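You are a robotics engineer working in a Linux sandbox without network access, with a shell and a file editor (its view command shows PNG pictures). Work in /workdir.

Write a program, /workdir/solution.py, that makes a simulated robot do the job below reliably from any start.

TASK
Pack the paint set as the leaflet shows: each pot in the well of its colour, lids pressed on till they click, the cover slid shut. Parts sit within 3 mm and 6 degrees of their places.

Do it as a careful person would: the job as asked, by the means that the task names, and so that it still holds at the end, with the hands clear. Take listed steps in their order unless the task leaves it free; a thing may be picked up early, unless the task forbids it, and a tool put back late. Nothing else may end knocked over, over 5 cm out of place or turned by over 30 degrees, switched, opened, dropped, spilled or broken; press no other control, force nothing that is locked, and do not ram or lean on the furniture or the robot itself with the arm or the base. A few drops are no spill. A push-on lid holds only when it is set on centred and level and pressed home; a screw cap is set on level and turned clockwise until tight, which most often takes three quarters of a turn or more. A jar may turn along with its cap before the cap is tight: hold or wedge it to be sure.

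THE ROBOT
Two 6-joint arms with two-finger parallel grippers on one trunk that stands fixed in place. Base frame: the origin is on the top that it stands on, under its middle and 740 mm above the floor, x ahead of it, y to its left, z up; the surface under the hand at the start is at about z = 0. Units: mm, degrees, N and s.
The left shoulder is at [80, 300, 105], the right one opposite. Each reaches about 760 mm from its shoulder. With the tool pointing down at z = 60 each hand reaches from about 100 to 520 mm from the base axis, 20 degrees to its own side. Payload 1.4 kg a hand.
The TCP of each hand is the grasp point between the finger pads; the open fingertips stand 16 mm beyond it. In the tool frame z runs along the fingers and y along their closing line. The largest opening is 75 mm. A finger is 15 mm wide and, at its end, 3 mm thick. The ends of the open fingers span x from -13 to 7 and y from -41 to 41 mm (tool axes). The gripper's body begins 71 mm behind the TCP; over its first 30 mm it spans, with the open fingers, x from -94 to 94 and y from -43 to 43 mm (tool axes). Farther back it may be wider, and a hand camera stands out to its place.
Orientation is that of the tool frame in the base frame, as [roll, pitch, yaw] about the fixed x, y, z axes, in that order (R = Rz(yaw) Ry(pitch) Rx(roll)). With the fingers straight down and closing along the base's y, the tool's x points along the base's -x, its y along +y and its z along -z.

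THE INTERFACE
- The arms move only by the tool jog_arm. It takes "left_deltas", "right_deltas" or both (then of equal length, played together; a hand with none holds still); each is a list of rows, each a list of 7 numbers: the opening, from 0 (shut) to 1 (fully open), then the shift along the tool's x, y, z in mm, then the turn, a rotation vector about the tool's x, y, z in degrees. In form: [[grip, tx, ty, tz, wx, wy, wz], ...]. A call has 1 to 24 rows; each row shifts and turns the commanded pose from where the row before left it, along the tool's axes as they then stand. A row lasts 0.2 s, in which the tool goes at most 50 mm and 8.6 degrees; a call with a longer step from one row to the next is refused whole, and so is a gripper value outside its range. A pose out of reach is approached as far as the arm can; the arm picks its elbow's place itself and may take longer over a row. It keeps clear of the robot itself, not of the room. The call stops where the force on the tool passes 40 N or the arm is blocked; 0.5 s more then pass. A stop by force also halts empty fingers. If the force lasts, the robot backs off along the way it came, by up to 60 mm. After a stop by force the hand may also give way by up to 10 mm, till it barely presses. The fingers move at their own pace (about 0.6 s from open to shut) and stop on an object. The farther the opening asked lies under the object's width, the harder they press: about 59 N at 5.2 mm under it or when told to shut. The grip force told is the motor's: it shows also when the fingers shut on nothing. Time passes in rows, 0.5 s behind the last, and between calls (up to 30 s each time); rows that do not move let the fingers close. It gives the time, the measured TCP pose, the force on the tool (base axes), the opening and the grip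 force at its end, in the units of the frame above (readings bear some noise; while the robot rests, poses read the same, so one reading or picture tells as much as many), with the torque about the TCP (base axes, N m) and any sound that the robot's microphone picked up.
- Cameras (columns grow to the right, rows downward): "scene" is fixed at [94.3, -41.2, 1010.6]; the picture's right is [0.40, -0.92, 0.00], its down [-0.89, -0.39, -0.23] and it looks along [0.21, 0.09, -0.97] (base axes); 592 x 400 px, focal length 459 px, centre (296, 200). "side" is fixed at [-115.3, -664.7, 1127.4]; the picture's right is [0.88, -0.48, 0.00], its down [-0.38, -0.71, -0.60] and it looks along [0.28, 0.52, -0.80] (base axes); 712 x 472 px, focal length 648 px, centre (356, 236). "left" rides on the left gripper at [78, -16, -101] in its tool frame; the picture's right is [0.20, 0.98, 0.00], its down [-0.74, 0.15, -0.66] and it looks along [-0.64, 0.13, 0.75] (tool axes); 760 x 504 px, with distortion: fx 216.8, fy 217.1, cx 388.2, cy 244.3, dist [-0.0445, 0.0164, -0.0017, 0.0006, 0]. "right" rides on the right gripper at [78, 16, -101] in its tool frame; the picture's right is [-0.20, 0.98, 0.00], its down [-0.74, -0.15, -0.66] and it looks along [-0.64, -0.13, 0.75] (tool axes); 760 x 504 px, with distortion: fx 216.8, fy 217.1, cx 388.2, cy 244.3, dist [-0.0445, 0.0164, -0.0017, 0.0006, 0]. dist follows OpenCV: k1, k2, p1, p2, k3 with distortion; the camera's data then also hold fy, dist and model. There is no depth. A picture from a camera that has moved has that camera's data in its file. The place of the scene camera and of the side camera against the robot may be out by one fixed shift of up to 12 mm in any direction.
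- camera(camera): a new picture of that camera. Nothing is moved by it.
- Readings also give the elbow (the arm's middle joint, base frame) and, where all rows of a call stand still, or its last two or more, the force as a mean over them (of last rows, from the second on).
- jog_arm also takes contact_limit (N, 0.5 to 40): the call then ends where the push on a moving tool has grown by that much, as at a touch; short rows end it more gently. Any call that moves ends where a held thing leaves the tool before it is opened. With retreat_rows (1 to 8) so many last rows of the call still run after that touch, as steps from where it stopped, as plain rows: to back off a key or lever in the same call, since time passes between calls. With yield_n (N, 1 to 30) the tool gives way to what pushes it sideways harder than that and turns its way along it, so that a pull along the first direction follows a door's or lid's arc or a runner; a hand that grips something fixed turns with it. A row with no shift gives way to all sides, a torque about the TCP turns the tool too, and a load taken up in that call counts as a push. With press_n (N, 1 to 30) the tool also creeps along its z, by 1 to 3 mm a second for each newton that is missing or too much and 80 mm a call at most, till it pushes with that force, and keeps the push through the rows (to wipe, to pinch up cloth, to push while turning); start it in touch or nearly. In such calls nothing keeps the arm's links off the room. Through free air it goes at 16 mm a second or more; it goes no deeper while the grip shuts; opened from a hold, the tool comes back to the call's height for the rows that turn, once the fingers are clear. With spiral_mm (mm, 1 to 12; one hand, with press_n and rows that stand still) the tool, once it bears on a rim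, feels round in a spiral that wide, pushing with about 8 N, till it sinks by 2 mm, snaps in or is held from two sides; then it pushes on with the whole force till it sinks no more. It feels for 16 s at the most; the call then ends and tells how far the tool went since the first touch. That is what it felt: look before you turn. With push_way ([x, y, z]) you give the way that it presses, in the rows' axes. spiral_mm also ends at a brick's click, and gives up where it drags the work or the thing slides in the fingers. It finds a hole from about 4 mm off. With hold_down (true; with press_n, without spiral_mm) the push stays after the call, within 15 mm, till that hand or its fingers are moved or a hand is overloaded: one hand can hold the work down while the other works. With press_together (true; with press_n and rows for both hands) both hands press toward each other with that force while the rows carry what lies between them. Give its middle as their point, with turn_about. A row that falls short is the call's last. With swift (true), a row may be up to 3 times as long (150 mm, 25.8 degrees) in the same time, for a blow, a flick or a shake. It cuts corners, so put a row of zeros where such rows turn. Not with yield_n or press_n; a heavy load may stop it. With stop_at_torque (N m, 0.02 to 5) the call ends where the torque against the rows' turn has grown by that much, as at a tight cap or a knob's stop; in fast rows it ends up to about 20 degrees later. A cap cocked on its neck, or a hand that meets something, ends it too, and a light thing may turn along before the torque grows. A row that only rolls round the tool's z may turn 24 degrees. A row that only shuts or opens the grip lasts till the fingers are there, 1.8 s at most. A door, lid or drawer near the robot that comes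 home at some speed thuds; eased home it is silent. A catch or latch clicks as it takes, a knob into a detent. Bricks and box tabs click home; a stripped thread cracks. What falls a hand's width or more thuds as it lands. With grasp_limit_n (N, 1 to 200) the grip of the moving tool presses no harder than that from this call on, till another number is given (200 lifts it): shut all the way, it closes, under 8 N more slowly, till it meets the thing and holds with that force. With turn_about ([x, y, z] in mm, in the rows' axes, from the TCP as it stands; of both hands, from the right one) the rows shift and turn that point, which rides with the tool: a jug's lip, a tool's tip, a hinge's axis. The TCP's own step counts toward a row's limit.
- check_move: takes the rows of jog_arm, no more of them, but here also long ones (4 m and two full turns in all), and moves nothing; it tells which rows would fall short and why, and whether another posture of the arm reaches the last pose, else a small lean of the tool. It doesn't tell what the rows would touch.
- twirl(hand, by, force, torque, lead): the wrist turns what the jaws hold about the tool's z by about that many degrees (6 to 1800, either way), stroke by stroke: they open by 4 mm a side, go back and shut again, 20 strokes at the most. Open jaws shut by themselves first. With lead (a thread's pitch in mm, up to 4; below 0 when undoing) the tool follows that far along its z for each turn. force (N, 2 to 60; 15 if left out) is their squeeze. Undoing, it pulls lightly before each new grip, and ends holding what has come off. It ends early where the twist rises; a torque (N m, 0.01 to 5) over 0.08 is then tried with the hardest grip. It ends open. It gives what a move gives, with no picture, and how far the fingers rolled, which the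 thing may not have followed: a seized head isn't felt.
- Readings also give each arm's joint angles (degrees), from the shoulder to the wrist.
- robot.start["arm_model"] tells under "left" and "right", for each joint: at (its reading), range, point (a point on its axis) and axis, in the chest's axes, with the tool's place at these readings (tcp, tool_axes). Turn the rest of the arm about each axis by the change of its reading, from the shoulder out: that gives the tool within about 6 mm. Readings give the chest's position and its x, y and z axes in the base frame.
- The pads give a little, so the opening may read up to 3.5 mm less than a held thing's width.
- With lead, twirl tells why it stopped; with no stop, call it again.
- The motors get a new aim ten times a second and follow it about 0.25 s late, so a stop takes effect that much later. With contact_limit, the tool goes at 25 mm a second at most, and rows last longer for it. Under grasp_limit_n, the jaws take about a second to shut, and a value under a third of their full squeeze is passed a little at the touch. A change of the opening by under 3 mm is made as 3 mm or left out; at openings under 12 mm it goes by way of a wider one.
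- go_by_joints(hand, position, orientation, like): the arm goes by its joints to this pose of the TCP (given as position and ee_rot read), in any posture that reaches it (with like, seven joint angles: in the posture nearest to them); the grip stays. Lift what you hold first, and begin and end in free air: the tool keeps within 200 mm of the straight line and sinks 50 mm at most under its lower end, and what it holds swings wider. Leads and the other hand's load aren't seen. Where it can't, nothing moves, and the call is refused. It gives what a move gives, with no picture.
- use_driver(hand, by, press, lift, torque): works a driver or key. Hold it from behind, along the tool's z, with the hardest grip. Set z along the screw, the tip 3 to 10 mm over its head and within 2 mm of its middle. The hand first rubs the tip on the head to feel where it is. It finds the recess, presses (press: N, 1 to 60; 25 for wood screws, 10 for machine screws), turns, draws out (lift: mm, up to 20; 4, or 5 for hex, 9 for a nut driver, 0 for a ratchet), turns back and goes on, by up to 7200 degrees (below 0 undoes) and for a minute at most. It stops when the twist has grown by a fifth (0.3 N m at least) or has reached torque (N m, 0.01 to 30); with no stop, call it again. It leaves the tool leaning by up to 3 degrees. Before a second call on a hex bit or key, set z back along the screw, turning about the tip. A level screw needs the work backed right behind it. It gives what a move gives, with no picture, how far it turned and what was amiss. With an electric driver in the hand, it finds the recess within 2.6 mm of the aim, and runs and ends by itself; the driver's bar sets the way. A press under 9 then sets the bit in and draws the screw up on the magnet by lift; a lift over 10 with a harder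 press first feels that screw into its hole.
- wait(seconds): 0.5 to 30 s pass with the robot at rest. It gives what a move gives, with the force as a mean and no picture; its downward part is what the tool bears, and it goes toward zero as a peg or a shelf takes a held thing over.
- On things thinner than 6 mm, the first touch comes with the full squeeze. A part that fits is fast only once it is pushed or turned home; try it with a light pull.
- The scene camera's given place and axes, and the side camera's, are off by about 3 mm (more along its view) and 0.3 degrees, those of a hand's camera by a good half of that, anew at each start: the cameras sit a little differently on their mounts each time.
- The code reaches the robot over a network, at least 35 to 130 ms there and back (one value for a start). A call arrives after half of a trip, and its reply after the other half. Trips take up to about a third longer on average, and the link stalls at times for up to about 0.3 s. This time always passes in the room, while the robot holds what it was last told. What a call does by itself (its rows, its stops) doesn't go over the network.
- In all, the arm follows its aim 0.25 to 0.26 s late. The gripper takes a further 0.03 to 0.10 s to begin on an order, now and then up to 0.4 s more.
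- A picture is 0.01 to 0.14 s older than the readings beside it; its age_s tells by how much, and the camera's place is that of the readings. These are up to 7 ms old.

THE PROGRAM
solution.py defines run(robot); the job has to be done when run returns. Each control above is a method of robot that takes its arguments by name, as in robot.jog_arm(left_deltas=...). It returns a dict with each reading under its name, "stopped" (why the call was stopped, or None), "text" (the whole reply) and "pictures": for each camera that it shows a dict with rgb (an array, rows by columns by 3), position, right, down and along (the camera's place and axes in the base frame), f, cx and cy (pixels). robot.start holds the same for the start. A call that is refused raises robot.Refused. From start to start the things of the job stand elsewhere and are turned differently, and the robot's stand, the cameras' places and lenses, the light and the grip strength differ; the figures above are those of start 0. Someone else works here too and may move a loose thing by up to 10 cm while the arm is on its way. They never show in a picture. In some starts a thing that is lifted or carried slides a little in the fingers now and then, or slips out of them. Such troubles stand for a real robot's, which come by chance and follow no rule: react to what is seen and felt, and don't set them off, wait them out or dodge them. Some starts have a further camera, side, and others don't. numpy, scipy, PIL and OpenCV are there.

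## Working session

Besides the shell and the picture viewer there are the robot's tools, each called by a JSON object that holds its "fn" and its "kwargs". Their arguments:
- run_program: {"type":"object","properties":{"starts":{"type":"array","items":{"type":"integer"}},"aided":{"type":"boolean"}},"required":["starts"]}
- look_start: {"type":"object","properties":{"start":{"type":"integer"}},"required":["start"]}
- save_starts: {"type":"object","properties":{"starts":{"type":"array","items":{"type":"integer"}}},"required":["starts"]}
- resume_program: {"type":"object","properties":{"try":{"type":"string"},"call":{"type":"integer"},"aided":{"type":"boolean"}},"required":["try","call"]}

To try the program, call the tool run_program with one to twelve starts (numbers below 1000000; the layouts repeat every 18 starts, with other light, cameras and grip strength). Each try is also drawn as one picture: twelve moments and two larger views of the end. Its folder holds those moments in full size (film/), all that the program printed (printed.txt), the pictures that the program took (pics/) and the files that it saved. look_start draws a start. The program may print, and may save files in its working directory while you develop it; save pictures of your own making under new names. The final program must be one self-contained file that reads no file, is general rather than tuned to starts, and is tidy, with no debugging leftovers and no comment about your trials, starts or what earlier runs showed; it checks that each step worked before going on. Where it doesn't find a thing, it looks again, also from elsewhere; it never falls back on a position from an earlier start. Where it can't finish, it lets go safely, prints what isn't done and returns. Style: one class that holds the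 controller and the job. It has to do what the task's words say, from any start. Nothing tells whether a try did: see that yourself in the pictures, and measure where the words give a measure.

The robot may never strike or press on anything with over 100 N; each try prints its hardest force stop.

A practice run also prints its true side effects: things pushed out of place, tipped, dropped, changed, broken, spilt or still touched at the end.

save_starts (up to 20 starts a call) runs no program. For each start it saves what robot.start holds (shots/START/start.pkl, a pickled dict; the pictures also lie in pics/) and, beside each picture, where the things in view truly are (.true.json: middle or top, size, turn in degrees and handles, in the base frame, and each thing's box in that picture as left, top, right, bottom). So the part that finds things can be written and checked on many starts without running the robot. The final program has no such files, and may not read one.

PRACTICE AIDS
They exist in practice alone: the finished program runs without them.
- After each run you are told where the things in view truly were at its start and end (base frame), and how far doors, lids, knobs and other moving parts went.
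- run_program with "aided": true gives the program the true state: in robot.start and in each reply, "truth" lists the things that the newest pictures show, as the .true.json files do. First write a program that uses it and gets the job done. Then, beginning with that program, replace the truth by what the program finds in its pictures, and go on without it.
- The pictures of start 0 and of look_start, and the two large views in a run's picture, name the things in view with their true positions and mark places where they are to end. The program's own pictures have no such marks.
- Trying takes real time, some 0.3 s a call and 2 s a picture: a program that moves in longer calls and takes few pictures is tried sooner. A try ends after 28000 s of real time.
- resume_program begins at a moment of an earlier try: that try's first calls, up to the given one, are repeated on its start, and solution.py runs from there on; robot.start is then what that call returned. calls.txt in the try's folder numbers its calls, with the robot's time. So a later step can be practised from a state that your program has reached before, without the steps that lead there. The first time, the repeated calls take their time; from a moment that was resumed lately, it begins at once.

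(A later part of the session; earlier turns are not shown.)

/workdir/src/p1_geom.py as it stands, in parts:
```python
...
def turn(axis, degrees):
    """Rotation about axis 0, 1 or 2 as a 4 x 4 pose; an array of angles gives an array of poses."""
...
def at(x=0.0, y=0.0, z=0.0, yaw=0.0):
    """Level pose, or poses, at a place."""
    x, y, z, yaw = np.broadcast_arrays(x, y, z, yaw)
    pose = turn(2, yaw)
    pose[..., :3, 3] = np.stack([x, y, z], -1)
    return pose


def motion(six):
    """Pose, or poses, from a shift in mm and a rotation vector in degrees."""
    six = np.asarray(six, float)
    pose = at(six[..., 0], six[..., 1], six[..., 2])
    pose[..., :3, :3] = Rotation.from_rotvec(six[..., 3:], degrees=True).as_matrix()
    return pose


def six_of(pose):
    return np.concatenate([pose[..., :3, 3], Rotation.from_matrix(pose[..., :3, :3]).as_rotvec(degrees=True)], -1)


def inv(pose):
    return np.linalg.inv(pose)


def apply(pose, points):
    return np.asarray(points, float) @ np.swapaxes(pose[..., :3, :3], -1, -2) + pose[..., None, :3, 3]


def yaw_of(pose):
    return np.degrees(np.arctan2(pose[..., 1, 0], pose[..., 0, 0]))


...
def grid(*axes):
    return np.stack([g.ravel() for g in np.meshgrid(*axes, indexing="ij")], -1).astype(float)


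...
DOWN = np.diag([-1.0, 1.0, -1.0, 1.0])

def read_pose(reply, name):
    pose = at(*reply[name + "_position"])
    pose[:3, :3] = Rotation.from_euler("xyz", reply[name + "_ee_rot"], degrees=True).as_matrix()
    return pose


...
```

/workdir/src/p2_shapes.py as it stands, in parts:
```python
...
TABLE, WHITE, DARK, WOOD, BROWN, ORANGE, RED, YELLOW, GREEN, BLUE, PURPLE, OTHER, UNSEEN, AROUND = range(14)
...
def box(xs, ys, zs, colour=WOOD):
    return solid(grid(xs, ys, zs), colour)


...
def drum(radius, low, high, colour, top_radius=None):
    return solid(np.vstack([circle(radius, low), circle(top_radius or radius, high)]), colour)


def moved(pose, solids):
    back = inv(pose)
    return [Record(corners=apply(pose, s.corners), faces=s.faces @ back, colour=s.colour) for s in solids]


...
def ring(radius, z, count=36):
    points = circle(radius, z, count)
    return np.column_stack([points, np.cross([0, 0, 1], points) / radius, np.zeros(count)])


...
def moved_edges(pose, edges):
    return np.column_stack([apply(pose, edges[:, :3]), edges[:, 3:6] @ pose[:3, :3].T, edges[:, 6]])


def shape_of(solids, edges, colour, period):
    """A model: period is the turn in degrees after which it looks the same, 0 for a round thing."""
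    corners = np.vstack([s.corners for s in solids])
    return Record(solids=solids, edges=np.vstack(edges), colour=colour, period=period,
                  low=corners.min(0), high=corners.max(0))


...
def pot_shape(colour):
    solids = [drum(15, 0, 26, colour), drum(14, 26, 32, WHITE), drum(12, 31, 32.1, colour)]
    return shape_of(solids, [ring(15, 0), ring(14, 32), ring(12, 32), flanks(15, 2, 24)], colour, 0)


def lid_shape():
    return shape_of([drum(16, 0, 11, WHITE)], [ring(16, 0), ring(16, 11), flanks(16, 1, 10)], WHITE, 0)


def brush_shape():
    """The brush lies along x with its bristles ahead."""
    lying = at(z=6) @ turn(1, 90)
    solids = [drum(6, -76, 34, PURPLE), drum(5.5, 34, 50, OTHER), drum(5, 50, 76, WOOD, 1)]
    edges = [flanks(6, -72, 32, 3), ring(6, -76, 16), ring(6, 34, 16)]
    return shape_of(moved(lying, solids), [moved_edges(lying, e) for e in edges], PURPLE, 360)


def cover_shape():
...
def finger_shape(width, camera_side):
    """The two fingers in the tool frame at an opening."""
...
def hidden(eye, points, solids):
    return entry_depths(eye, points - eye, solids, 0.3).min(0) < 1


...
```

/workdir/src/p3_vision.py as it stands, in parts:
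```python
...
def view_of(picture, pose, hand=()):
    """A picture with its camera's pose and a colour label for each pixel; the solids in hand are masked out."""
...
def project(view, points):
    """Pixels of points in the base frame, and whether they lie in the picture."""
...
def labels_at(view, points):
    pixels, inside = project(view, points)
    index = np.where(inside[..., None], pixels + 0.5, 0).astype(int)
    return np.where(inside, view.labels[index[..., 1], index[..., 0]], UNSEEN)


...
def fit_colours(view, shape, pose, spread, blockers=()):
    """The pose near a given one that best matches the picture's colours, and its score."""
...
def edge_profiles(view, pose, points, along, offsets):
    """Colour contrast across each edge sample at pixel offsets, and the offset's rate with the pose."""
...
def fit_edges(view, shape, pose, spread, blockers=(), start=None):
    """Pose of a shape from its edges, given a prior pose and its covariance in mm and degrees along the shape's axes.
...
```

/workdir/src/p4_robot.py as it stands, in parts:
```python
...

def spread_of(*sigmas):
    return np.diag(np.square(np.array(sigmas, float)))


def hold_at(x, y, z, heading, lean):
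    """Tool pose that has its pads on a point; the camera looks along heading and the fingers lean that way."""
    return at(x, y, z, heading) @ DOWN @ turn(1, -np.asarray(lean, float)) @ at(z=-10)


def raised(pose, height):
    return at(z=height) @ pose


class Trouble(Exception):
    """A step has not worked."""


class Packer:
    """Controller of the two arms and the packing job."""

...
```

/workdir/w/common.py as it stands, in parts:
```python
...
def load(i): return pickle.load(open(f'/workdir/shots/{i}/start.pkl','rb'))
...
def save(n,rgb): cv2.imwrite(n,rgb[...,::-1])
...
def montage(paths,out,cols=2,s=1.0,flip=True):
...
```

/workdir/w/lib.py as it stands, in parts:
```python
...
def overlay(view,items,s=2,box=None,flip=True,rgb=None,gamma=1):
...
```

{"fn": "run_program", "kwargs": {"starts": [0], "aided": true}}

```text
start 0: the program ran to its end; ended at 393 s after 219 calls; force stops 0; side effects: none; picture: runs/007_start0/film.png
truly, at the start (base frame, mm): paint case middle [318.0, 82.0, 26.0], turned -85.0 degrees; long divider middle [300.0, 312.0, 14.0], turned 0.0 degrees; short divider middle [300.0, 277.0, 14.0], turned 0.0 degrees; short divider middle [300.0, 242.0, 14.0], turned 0.0 degrees; short divider middle [300.0, 207.0, 14.0], turned 0.0 degrees; paint pot middle [446.0, -49.0, 16.0], turned 110.0 degrees; paint pot middle [462.0, 154.0, 16.0], turned 57.0 degrees; paint pot middle [353.0, -139.0, 16.0], turned 165.0 degrees; paint pot middle [113.0, 81.0, 16.0], turned 134.0 degrees; chunky brush middle [263.0, -71.0, 6.0], turned 15.0 degrees; sliding cover middle [267.0, -298.0, 10.0], turned -83.0 degrees; pot lid middle [448.0, 254.0, 6.0], turned 48.0 degrees; pot lid middle [59.0, -71.0, 6.0],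 turned -174.0 degrees; pot lid middle [225.0, -152.0, 6.0], turned 53.0 degrees; pot lid middle [128.0, 14.0, 6.0], turned 124.0 degrees; umbrella piece middle [363.0, -506.0, 141.0], turned -70.0 degrees
truly, at the end (base frame, mm): paint case middle [338.0, 49.0, 26.0], turned -35.0 degrees; long divider middle [300.0, 312.0, 14.0], turned 0.0 degrees; short divider middle [300.0, 277.0, 14.0], turned 0.0 degrees; short divider middle [300.0, 242.0, 14.0], turned 0.0 degrees; short divider middle [300.0, 207.0, 14.0], turned 0.0 degrees; paint pot middle [446.0, -49.0, 16.0], turned 110.0 degrees; paint pot middle [462.0, 154.0, 16.0], turned 57.0 degrees; paint pot middle [353.0, -139.0, 16.0], turned 165.0 degrees; paint pot middle [113.0, 81.0, 16.0], turned 134.0 degrees; chunky brush middle [263.0, -71.0, 6.0], turned 15.0 degrees; sliding cover middle [267.0, -298.0, 10.0], turned -83.0 degrees; pot lid middle [448.0, 254.0, 6.0], turned 48.0 degrees; pot lid middle [59.0, -71.0, 6.0], turned -174.0 degrees; pot lid middle [225.0, -152.0, 6.0], turned 53.0 degrees; pot lid middle [128.0, 14.0, 6.0], turned 124.0 degrees; large raindrop piece middle [247.0, -505.0, 141.0], turned -105.0 degrees
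mount [-0.47  1.27 -0.05]
left 0 0.93 534 0.9 [320.45  71.18   3.73   0.01  -1.79 -87.4 ]
left 60 0.95 559 0.92 [317.99  76.24   2.35  -0.22  -1.12 -87.01]
left -60 0.95 544 0.91 [318.1   67.43   3.43  -1.11  -1.28 -87.48]
left 0 0.94 559 0.96 [324.59  74.1    5.87   0.56  -1.77 -86.56]
left 95 0.94 562 0.87 [316.73  77.8    2.48  -0.4   -0.61 -86.97]
left -95 0.9 552 0.88 [319.09  67.99   3.22  -1.36  -1.62 -87.13]
left 0 0.8 277 0.96 [316.26  68.49   4.1   -0.57  -1.45 -87.3 ]
[array([-0.15, -0.2 ,  0.82,  0.68,  0.6 ,  3.22]), array([0., 0., 0., 0., 0., 0.])]
mount [ 1.87 -0.04 -0.72]
right 0 0.9 516 0.96 [316.51  95.61   9.38   2.89   0.07 -83.01]
right 60 0.83 466 0.9 [311.64  96.26   9.9    2.45   0.94 -82.71]
right -60 0.85 521 0.94 [316.54  92.22   8.18   2.53   0.45 -83.17]
right 0 0.92 553 0.94 [318.29  96.48  12.17   3.24   0.1  -83.35]
right 95 0.92 563 0.92 [312.18  96.08   9.39   2.69   1.07 -82.8 ]
right -95 0.89 488 0.96 [315.78  91.59   8.51   2.25   0.36 -83.08]
right 0 0.78 265 0.94 [313.76  96.4   10.21   2.69   0.59 -82.86]
[array([-1.34, -0.03,  0.63,  0.7 ,  0.58,  3.31]), array([-0.78, -1.2 ,  3.21,  0.47, -0.11, -1.47])]
0 [311.12  73.05  -0.36   0.02  -0.39 -85.39]
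0 [309.65  76.72  -0.75   0.27   0.38 -85.05]
0 [308.92  71.97   0.87  -0.27   0.06 -85.53]
0 [311.32  72.39   0.75  -0.65  -0.38 -84.72]
0 [309.71  76.91  -0.1    0.28   0.22 -85.07]
0 [307.67  72.55   0.65  -0.61   0.42 -85.23]
0 [311.45  75.98  -1.2    0.11  -0.03 -85.35]
1 [311.42  75.65  -0.05   0.18  -0.17 -85.27]
1 [309.5   73.45   0.94  -0.13   0.07 -84.97]
1 [312.01  72.6   -1.12  -0.16   0.1  -85.44]
1 [310.97  76.93   0.67   0.47   0.31 -85.5 ]
1 [308.45  73.56   0.31  -0.21   0.34 -85.06]
1 [312.7   71.96  -0.06  -0.14  -0.15 -85.31]
1 [310.76  73.38  -2.55   0.04  -0.   -85.12]
0.9206642066420664 [ 2.26 -2.39  1.08 -0.17 -0.53 -0.23]
w 6.8
held 0.9108910891089109 [ 0.27  0.53  1.19  0.16 -0.06 -0.19] sag [ 2.49 -2.76  5.06  1.33  1.19 -0.28]
```

```bash
cd /workdir/w; cat > a5.py <<'E'
from lib import *
L=pickle.load(open('../runs/007_start0/log.pkl','rb'))
out=[e for e in L if e['tag']=='fric'][0]['out']
for n in(1,2,4):
    o=[x for x in out if x[0]==n]; A=np.array([x[3]*x[1] for x in o]); print(n,'along dir mean',A.mean(0),'std',A.std(0),'| tool',np.array([x[5] for x in o]).std(0))
print('swing rms',np.sqrt((np.array([x[2] for x in out])**2).mean(0)))
print('glide mean',np.array([x[4] for x in out]).mean(0),'std',np.array([x[4] for x in out]).std(0),np.array([x[6] for x in out]).mean(0),np.array([x[6] for x in out]).std(0))
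for x in out[:9]: print(x[0],x[1],x[3],x[4])
ims=[e['pic']['rgb'] for e in L if e['tag'] in('paint pot','pot lid','chunky brush','sliding cover','rack','leaflet')]
print([e['tag'][:7] for e in L if e['tag'] in('paint pot','pot lid','chunky brush','sliding cover','rack','leaflet')])
montage(ims,'m.png',6,.4)
E
python a5.py
```

```text
1 along dir mean [ 0.07 -0.08  0.14  0.1  -0.09  0.29] std [0.13 0.25 0.3  0.16 0.12 0.16] | tool [0.89 0.83 0.97 0.09 0.15 0.24]
2 along dir mean [ 0.03  0.    0.11 -0.11 -0.11  0.13] std [0.15 0.11 0.17 0.2  0.14 0.16] | tool [0.66 1.01 0.6  0.2  0.16 0.19]
4 along dir mean [ 0.08  0.09  0.22  0.01 -0.15  0.1 ] std [0.11 0.11 0.16 0.17 0.12 0.12] | tool [0.58 0.92 0.6  0.22 0.19 0.11]
swing rms [0.13 0.18 0.27 0.2  0.15 0.2 ]
glide mean [-0.04  0.17  0.09  0.14 -0.04 -0.02] std [0.08 0.21 0.23 0.18 0.14 0.16] [ 1.06 -0.5   1.04  0.09  0.31  0.04] [0.7  0.78 0.75 0.26 0.17 0.16]
1 [-1.  1.  1. -1.  1.  1.] [-0.07 -0.07  0.08 -0.14  0.01  0.3 ] [-0.04  0.03  0.33 -0.16 -0.04 -0.07]
2 [ 1.  1.  1. -1. -1.  1.] [-0.07 -0.04  0.23 -0.14  0.15  0.3 ] [-0.03  0.21  0.03  0.18  0.13 -0.09]
4 [ 1.  1.  1. -1. -1. -1.] [ 0.07  0.    0.43 -0.17  0.05 -0.01] [-0.16 -0.15  0.45  0.1   0.25  0.13]
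1 [ 1.  1.  1. -1. -1. -1.] [ 0.15  0.09 -0.01 -0.08 -0.09 -0.11] [-0.15  0.3   0.08  0.05  0.06  0.31]
2 [-1.  1.  1. -1.  1.  1.] [-0.08  0.15 -0.2   0.07 -0.23  0.45] [-0.04  0.18  0.27 -0.13 -0.17 -0.09]
4 [ 1.  1.  1. -1.  1. -1.] [ 0.12  0.12  0.2  -0.1  -0.19 -0.17] [-0.13  0.29 -0.04  0.09 -0.21  0.07]
1 [ 1.  1.  1. -1.  1. -1.] [ 0.09  0.25  0.14 -0.41 -0.11 -0.3 ] [-0.15  0.15  0.06  0.18 -0.18  0.12]
2 [ 1.  1.  1. -1.  1. -1.] [ 0.07  0.2  -0.18  0.46 -0.1  -0.11] [-0.05  0.44 -0.12  0.25 -0.14  0.21]
4 [-1.  1.  1. -1. -1. -1.] [-0.02  0.24  0.11 -0.08 -0.12 -0.1 ] [-0.02 -0.12  0.52 -0.1   0.12  0.09]
['paint p', 'paint p', 'paint p', 'paint p', 'paint p', 'pot lid', 'pot lid', 'pot lid', 'pot lid', 'pot lid', 'chunky ', 'chunky ', 'chunky ', 'chunky ', 'chunky ', 'sliding', 'sliding', 'sliding', 'sliding', 'sliding', 'rack', 'rack', 'rack', 'rack', 'rack', 'rack', 'leaflet', 'leaflet', 'leaflet', 'leaflet']
```

View /workdir/w/m.png

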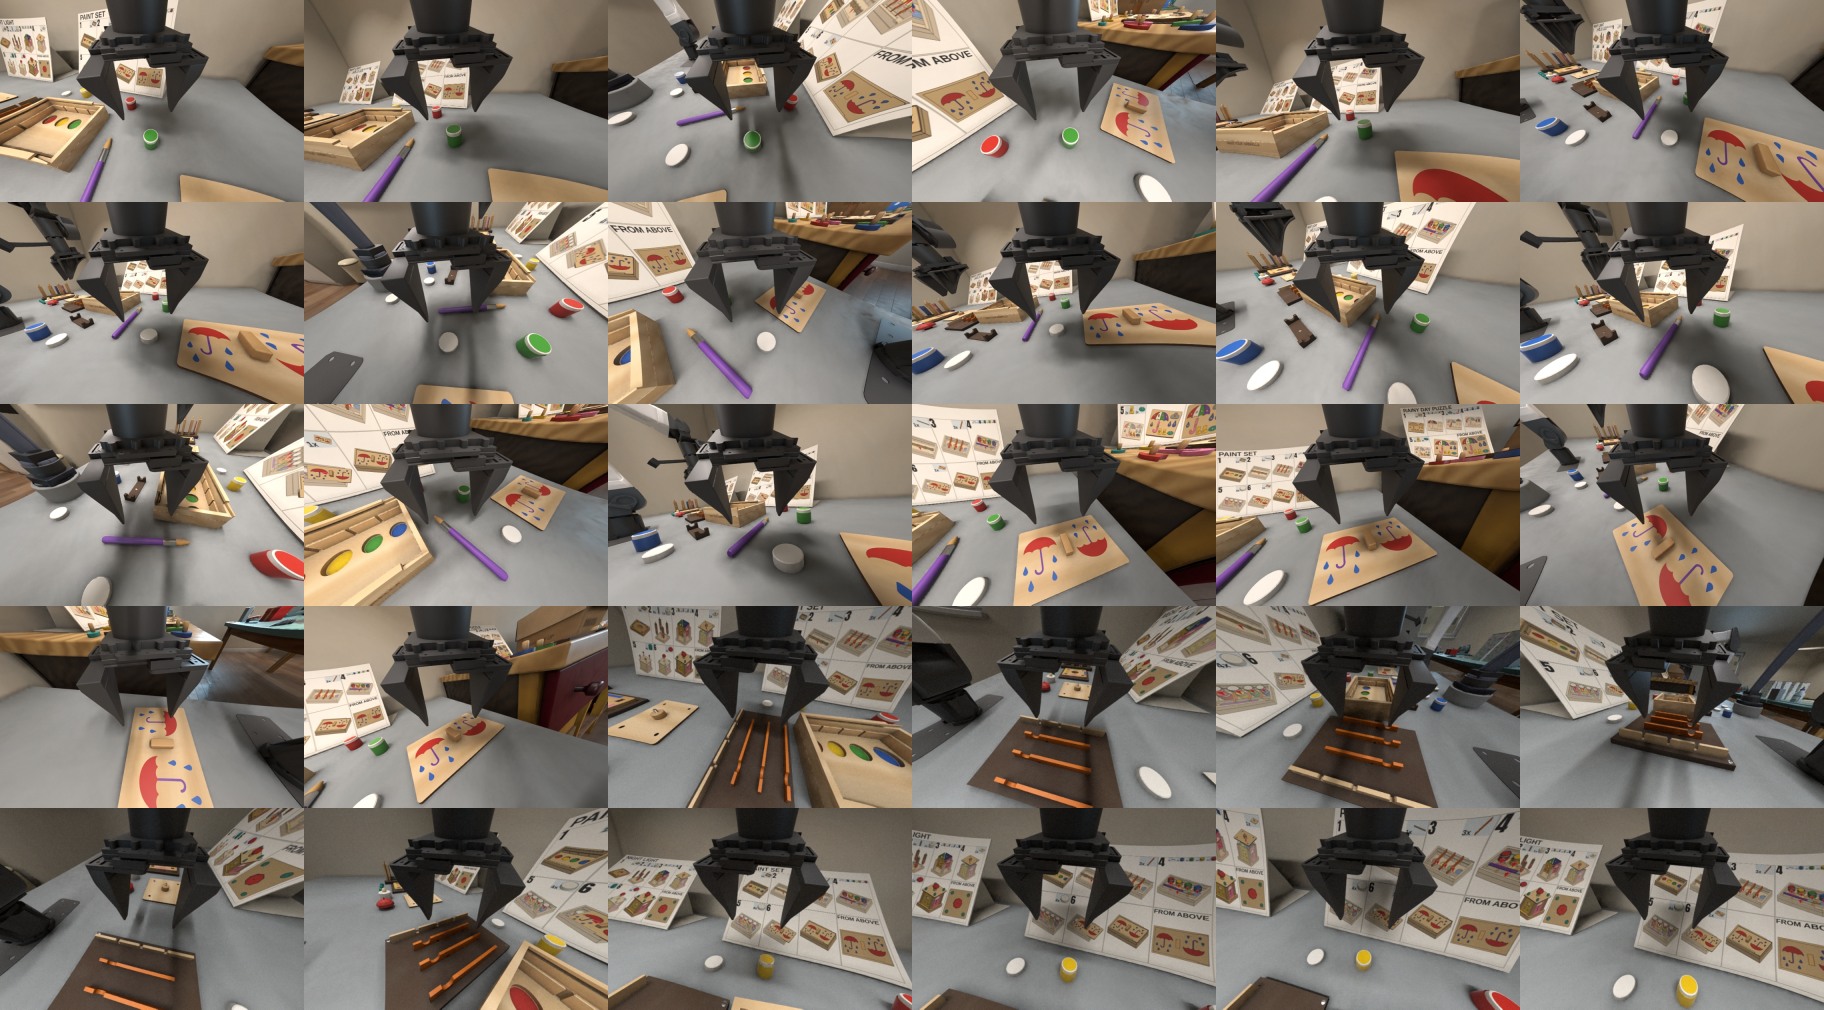

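```bash
cd /workdir/w; cat > a6.py <<'E'
from lib import *
L=pickle.load(open('../runs/007_start0/log.pkl','rb'))
def V(e): return view_of(e['pic'],e['pose'],moved(e['tool'],finger_shape(e['w'],0).solids+[box((-62,12),(-62,62),(-95,-55))]))
def cr(e,X,half,s,g=.7):
    v=V(e); u=project(v,np.array([X],float))[0][0].round().astype(int); u=np.clip(u,half,v.size-half)
    return overlay(v,[],s,(u[0]-half[0],u[1]-half[1],u[0]+half[0],u[1]+half[1]),rgb=e['pic']['rgb'],gamma=g)
E=lambda t:[e for e in L if e['tag']==t]
if __name__=='__main__':
    o=np.array([-7,-8,0]); h=np.array([45,45])
    r1=np.hstack([cr(E('paint pot')[2],o+[353,-139,16],h,5),cr(E('paint pot')[4],o+[353,-139,16],h,5),cr(E('chunky brush')[4],o+[225,-152,5],h,5),cr(E('sliding cover')[2],o+[267,-298,10],h,5)])
    r2=np.hstack([cr(E('chunky brush')[2],o+[263,-71,6],np.array([150,45]),6)])[100:400]
    r3=cr(E('rack')[2],o+[300,277,14],np.array([225,85]),4,.6)
    save('m.png',np.vstack([r1,r2,r3]))
E
python a6.py
```

```text
(no output)
```

View /workdir/w/m.png

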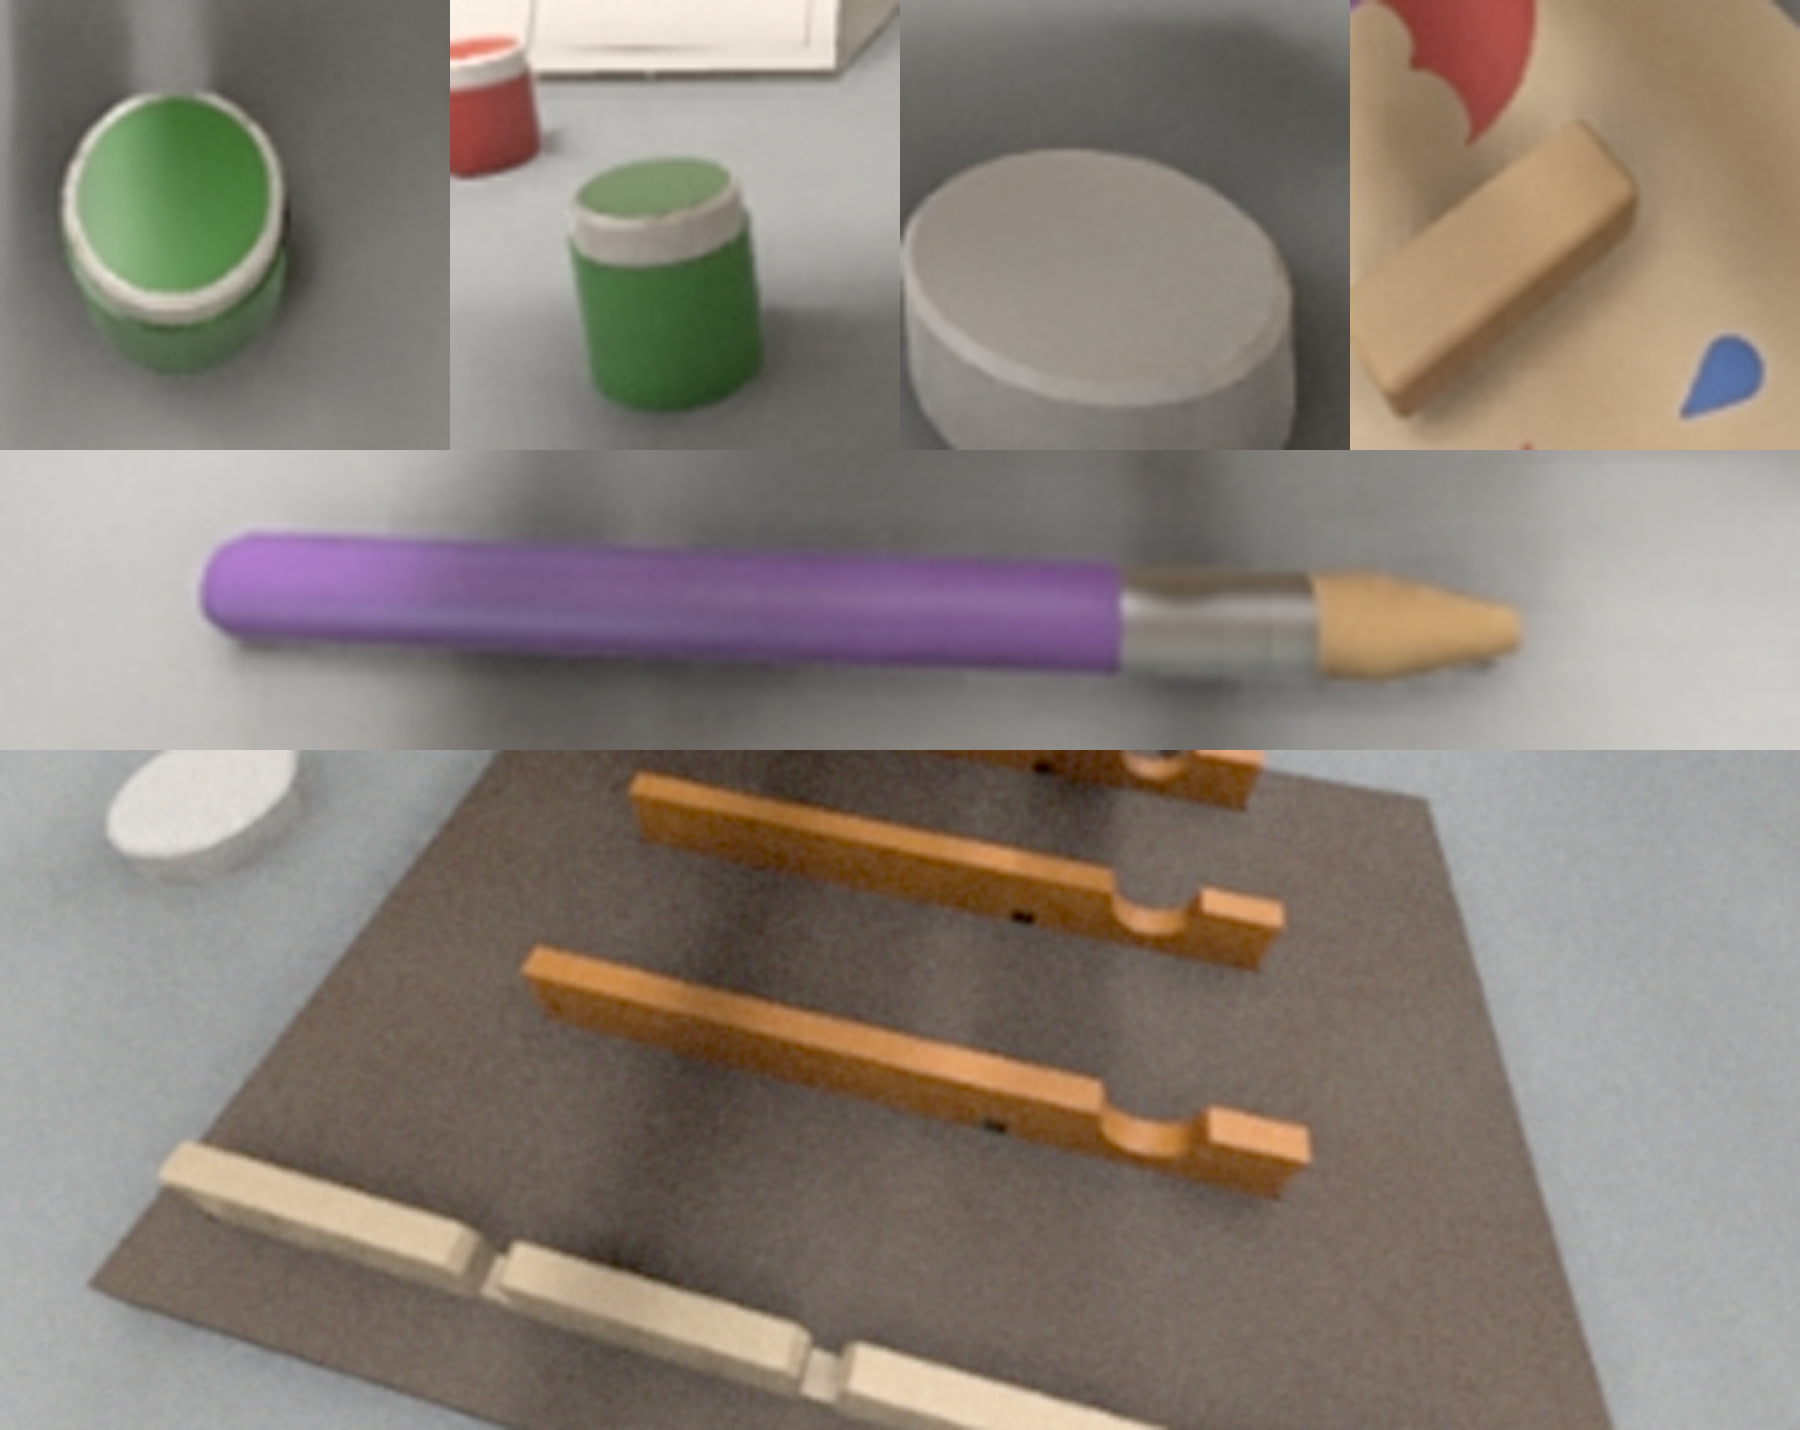

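```bash
cd /workdir/w; cat > pf.py <<'E'
from a6 import *
def all_edges(view,shape,pose):
    eye=apply(inv(pose),[view.eye])[0]
    points,along,radius=shape.edges[:,:3],shape.edges[:,3:6],shape.edges[:,6:]
    across=np.cross(along,eye-points); distance=np.linalg.norm(across,axis=1,keepdims=True)+1e-9
    across,share=across/distance,np.clip(radius/distance,-1,1)
    points=points+radius*(across*np.sqrt(1-share**2)+np.cross(across,along)*share)
    return points,along,eye
def ln(a,b,n):
    a=np.array(a,float);b=np.array(b,float); return np.array([[*(a+(b-a)*(k+.5)/n),*(b-a)/np.linalg.norm(b-a),0] for k in range(n)])
def fl(r,a,b,n): e=ln((0,0,a),(0,0,b),n); return np.vstack([e+np.eye(7)[6]*s*r for s in(-1,1)])
def parfit(make,P,views,priors,sig,free,Rs=(3,2.5,2,1.5,1.5),blk=None):
    P=dict(P); poses=list(priors); sig=np.array(sig,float)
    poses=[fit_edges(v,make(Record(**P)),p,np.diag(sig**2)).pose for v,p in zip(views,poses)]
    for R in Rs:
        S=make(Record(**P)); obs=[]
        for v,p in zip(views,poses):
            X,D,eye=all_edges(v,S,p); W=apply(p,X); ok=~hidden(eye,X,S.solids)&(labels_at(v,W)!=UNSEEN)
            off=np.arange(-2*R-1,2*R+2)/2; c,_=edge_profiles(v,p,X,D,off)
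            l,m,r=c[:,:-2],c[:,1:-1],c[:,2:]; pk=(m>=l)&(m>r)&(m>4); col=(pk*np.minimum(m,25)*np.exp(-off[1:-1]**2/(R*R))).argmax(1); i=np.arange(len(X))
            a,b,cc=l[i,col],m[i,col],r[i,col]; miss=off[1:-1][col]+np.clip(.25*(a-cc)/np.minimum(a-2*b+cc,-1e-6),-.5,.5)
            u=project(v,W)[0]; t=project(v,apply(p,X+.2*D))[0]-u; t/=np.linalg.norm(t,axis=1,keepdims=True)+1e-9; n=t[:,::-1]*(-1,1)
            obs.append((ok&pk[i,col],u+miss[:,None]*n,n))
        def f(x):
            Q=dict(P); Q.update(zip(free,x)); S=make(Record(**Q),False); out=[]
            for k,(v,p0,(ok,q,n)) in enumerate(zip(views,priors,obs)):
                d=x[len(free)+6*k:][:6]; p=p0@motion(d)
                out+=[((project(v,apply(p,all_edges(v,S,p)[0]))[0]-q)*n).sum(1)[ok],d/np.maximum(sig,1e-3)*.4]
            return np.concatenate(out+[(x[:len(free)]-[P[k] for k in free])*.1])
        x0=np.r_[[P[k] for k in free],np.concatenate([six_of(inv(a)@b) for a,b in zip(priors,poses)])]
        r=least_squares(f,x0,loss='cauchy',f_scale=max(.3,R/5),max_nfev=5); P.update(zip(free,r.x))
        poses=[p0@motion(r.x[len(free)+6*k:][:6]) for k,p0 in enumerate(priors)]
    print({k:round(float(P[k]),2) for k in free},'med',np.median(np.abs(r.fun)).round(2)); print(np.array([six_of(p)[:3] for p in poses]).T)
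    return make(Record(**P)),poses
def mk(solids,edges,col,full): return shape_of(solids(),edges,col,360) if full else Record(edges=np.vstack(edges))
if __name__=='__main__':
    o=np.array([-7,-8,0]); ims=[]
    def pot(g,full=True): return mk(lambda:[drum(15,0,g.zs,GREEN),drum(g.rn,g.zs,g.zn,WHITE),drum(g.rp,g.zn,g.zp,GREEN)],[ring(g.rb,0),ring(g.rn,g.zs),ring(g.rn2,g.zn),ring(g.rp,g.zp),fl(g.r,2,22,8)],GREEN,full)
    vs=[V(e) for e in E('paint pot')]; pr=[fit_colours(v,pot_shape(GREEN),at(346,-147),spread_of(6,6,.1,0,0,0))[0] for v in vs]
    S,ps=parfit(pot,dict(r=15,rb=14.8,zs=25,rn=14,rn2=14,zn=31,rp=12.7,zp=32),vs,pr,(3,3,1.5,.4,.4,0),['rb','zs','rn','rn2','zn','rp','zp'])
    ims+=[overlay(v,[(S,p)],4,90,gamma=.7) for v,p in zip(vs,ps)]
    def lid(g,full=True): return mk(lambda:[drum(16,0,g.zc,WHITE),drum(g.rt,g.zc,g.zt,WHITE)],[ring(g.rb,0),ring(g.r,g.zc),ring(g.rt,g.zt),fl(g.r,1,9,4)],WHITE,full)
    vs=[V(e) for e in E('pot lid')[:4]+E('chunky brush')[4:]]; pr=[fit_colours(v,lid_shape(),at(218,-160),spread_of(6,6,.1,0,0,0))[0] for v in vs]
    S,ps=parfit(lid,dict(r=16,rb=16,zc=9.8,rt=14.8,zt=11),vs,pr,(3,3,1.5,.4,.4,0),['rb','zc','rt','zt'])
    ims+=[overlay(v,[(S,p)],4,90,gamma=.7) for v,p in zip(vs,ps)]
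    ly=at(z=6)@turn(1,90)
    def brush(g,full=True): return mk(lambda:moved(ly,[drum(6,g.e+4,g.f,PURPLE),drum(5.6,g.f,g.b,OTHER),drum(5.5,g.b,76,WOOD,2)]),[moved_edges(ly,e) for e in(fl(g.r,-68,28,24),ring(6,g.f,16),ring(5.7,g.b,16),fl(g.rf,34,50,5))]+[ln((g.e,-1,6),(g.e,1,6),3),ln((76,-1,6),(76,1,6),3)],PURPLE,full)
    vs=[V(e) for e in E('chunky brush')[:4]+E('paint pot')[:1]]; pr=[fit_colours(v,brush_shape(),at(256,-79,0,15),spread_of(6,6,.1,0,0,2))[0] for v in vs]
    S,ps=parfit(brush,dict(r=6,f=30,b=53,rf=5.7,e=-76),vs,pr,(4,3,1.5,.4,.4,1),['r','f','b','rf'])
    ims+=[overlay(v,[(S,p)],1.5,240,gamma=.7) for v,p in zip(vs,ps)]
    def cover(g,full=True): return mk(lambda:[box((-93,93),(-61,61),(0,g.t)),box((-g.hx,g.hx),(-g.hy,g.hy),(g.t,g.h))],[ln((x*a,y*b,z),(-x*b,y*a,z),n) for a,b in((1,1),(-1,1),(-1,-1),(1,-1)) for x,y,z,n in((g.x,g.y,g.t,30),(g.x,g.y,0,30),(g.hx,g.hy,g.h,8),(g.hx,g.hy,g.t,8))],WOOD,full)
    vs=[V(e) for e in E('sliding cover')+E('pot lid')[4:]]; pr=[fit_colours(v,cover_shape(),at(260,-306,0,-83),spread_of(6,6,.1,0,0,2))[0] for v in vs]
    S,ps=parfit(cover,dict(x=93,y=61,t=4,hx=6,hy=20,h=20),vs,pr,(4,4,1.5,.4,.4,1),['y','t','hx','hy','h'])
    ims+=[overlay(v,[(S,p)],1,360,gamma=.7) for v,p in zip(vs,ps)][:5]
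    montage(ims,'m.png',5,1,False)
    v=vs[2];p=ps[2]; g=grid(np.arange(61,-61,-.5),np.arange(-93,93,.5),[4])[:,[1,0,2]]; u=project(v,apply(p,g))[0].reshape(244,372,2).astype(np.float32)
    cv=[];
    for v,p in zip(vs[:4:3],ps[:4:3]): u=project(v,apply(p,g))[0].reshape(244,372,2).astype(np.float32); cv.append(cv2.remap(v.rgb,u,None,1).astype(np.uint8))
    im=cv2.imread('m.png')[...,::-1]; row=np.zeros((244,im.shape[1],3),np.uint8); row[:,:372]=cv[0]; row[:,400:772]=cv[1]; row[:,800:1172]=cv[0][::-1,::-1]; save('m.png',np.vstack([im,row]))
E
python pf.py
```

```text
Traceback (most recent call last):
  File "/workdir/w/pf.py", line 39, in <module>
    vs=[V(e) for e in E('paint pot')]; pr=[fit_colours(v,pot_shape(GREEN),at(346,-147),spread_of(6,6,.1,0,0,0))[0] for v in vs]
                                                                                       ^^^^^^^^^
NameError: name 'spread_of' is not defined
```

View /workdir/w/m.png

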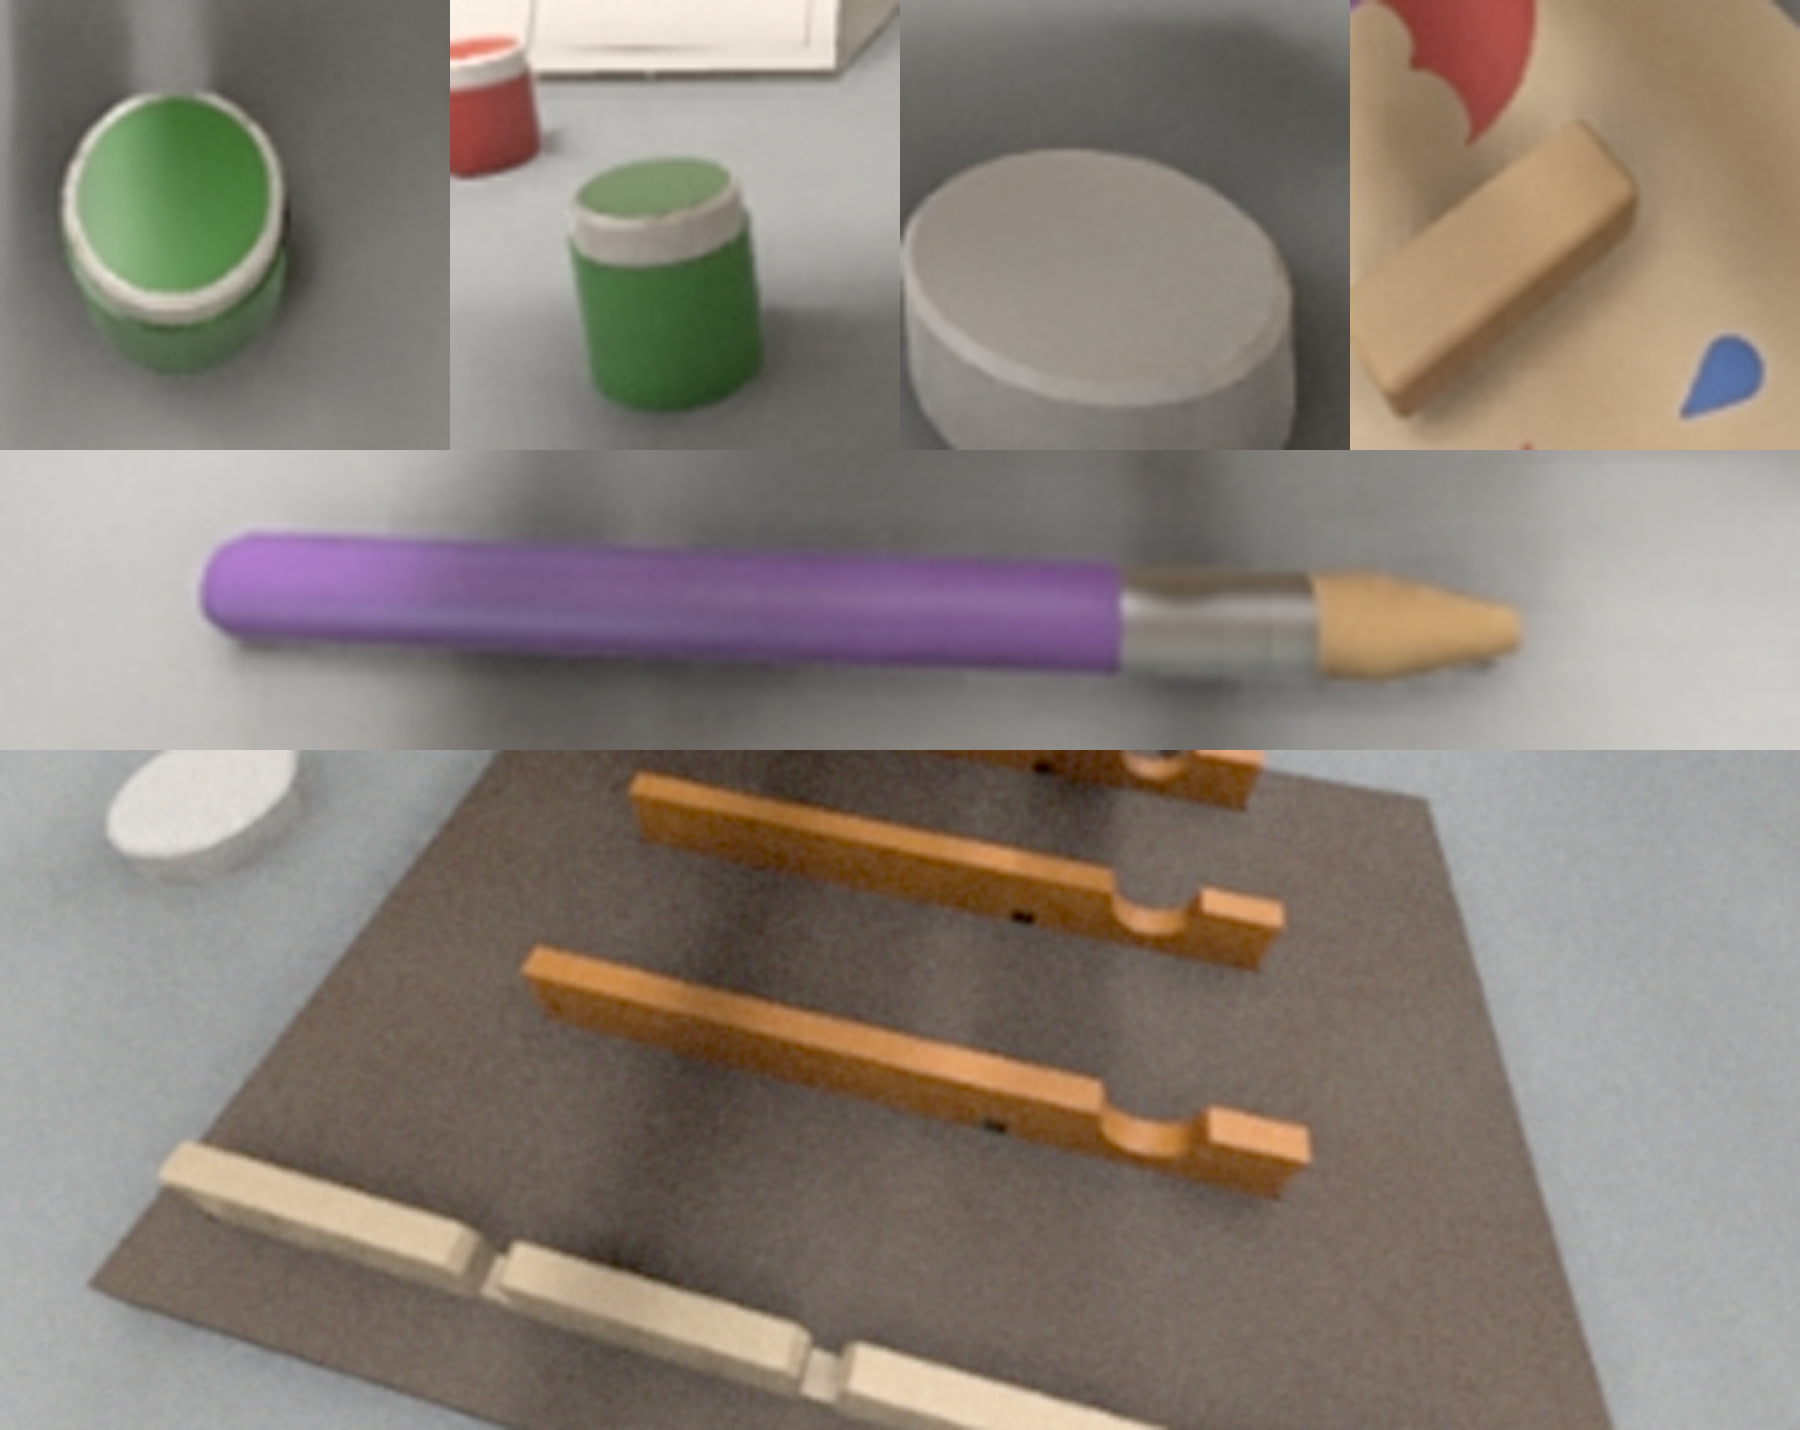

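```bash
cd /workdir/w; python - <<'E'
s=open('../src/p4_robot.py').read()
a=s.index('def spread_of'); b=s.index('class Trouble')
open('../src/p4_robot.py','w').write(s[:a]+s[b:])
g=open('../src/p1_geom.py').read()
g=g.replace('''def yaw_of(''','''def raised(pose, height):
    return at(z=height) @ pose


def spread_of(*sigmas):
    """Covariance of a pose from its uncertainty along and about three axes."""
    return np.diag(np.square(np.array(sigmas, float)))


def yaw_of(''').replace('''def read_pose(''','''def hold_at(x, y, z, heading, lean):
    """Tool pose that has its pads on a point; the camera looks along heading and the fingers lean that way."""
    return at(x, y, z, heading) @ DOWN @ turn(1, -np.asarray(lean, float)) @ at(z=-10)


def read_pose(''')
open('../src/p1_geom.py','w').write(g)
E
python pf.py
```

```text
{'rb': 14.85, 'zs': 24.79, 'rn': 14.17, 'rn2': 14.42, 'zn': 31.12, 'rp': 12.48, 'zp': 32.0} med 0.14
[[ 342.47  344.5   339.96  340.65  344.96]
 [-146.39 -144.71 -146.55 -148.45 -144.83]
 [  -7.99   -9.15   -4.5    -7.15   -9.07]]
{'rb': 16.25, 'zc': 8.54, 'rt': 15.94, 'zt': 8.49} med 0.17
[[ 212.81  206.36  215.4   211.09  232.96]
 [-155.71 -193.09 -169.67 -160.1  -162.88]
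 [  -2.38    1.33   -4.71   -3.51    3.04]]
{'r': 5.82, 'f': 27.68, 'b': 49.3, 'rf': 5.73} med 0.15
[[252.46 251.   252.94 250.9  252.68]
 [-80.69 -80.98 -80.87 -78.2  -81.92]
 [  0.08  -2.85   3.86   1.32  -1.15]]
{'y': 61.08, 't': 3.27, 'hx': 6.42, 'hy': 20.33, 'h': 18.73} med 0.3
[[ 248.54  250.38  248.91  249.79  252.39  252.34]
 [-302.74 -303.67 -303.98 -300.08 -302.87 -303.84]
 [  -6.8    -8.09   -4.79   -3.8   -10.1    -8.18]]
```

```bash
cd /workdir/w; sed -i 's/,1\.5,\.4,\.4,/,6,.6,.6,/g; s/spread_of(6,6,\.1,/spread_of(6,6,4,/g; s/^    poses=\[fit_edges(v,make(Record(\*\*P)),p,np.diag(sig\*\*2)).pose/    poses=[fit_edges(v,make(Record(**P)),p,np.diag(sig**2)*.5).pose/' pf.py; sed -i "s/vs=\[V(e) for e in E('pot lid')\[:4\]+E('chunky brush')\[4:\]\]; pr=.*/vs=[V(e) for e in E('pot lid')[::2]+E('pot lid')[3:4]+E('chunky brush')[::4]+E('paint pot')[2:4]]; pr=[fit_edges(v,lid_shape(),at(212,-159,-4),spread_of(3,3,3,.5,.5,0)).pose for v in vs]/; s/ims+=\[overlay(v,\[(S,p)\],4,90,gamma=.7) for v,p in zip(vs,ps)\]/ims+=[overlay(v,[(S,p)],3,120,gamma=.7) for v,p in zip(vs,ps)][-5:]/" pf.py; python pf.py && python -c "
import cv2;a=cv2.imread('m.png');cv2.imwrite('m.png',cv2.resize(a,None,fx=.85,fy=.85,interpolation=cv2.INTER_AREA))"
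```

```text
{'rb': 14.97, 'zs': 24.8, 'rn': 14.24, 'rn2': 14.49, 'zn': 31.15, 'rp': 12.54, 'zp': 32.03} med 0.14
[[ 342.89  345.04  339.82  340.65  345.38]
 [-146.26 -144.53 -146.37 -148.8  -144.66]
 [  -8.77   -9.58   -5.17   -7.9    -9.27]]
{'rb': 16.07, 'zc': 10.0, 'rt': 16.01, 'zt': 10.0} med 0.09
[[ 213.58  212.51  216.1   211.16  213.84  212.86  211.72  212.18]
 [-160.56 -162.16 -156.5  -160.26 -159.93 -158.53 -159.28 -158.23]
 [  -5.58   -1.67   -9.55   -5.03   -3.17   -5.52   -0.77   -2.52]]
{'r': 5.85, 'f': 28.39, 'b': 50.3, 'rf': 5.79} med 0.14
[[252.38 251.31 252.3  250.79 252.33]
 [-80.52 -80.35 -80.57 -78.66 -80.78]
 [ -0.73  -3.7    2.52   0.15  -3.45]]
{'y': 61.02, 't': 3.69, 'hx': 6.53, 'hy': 20.17, 'h': 18.54} med 0.11
[[ 250.36  252.18  248.89  250.04  253.55  254.38]
 [-302.83 -303.38 -303.9  -299.77 -302.63 -303.66]
 [  -7.78   -9.4    -5.04   -3.09  -10.96   -8.45]]
```

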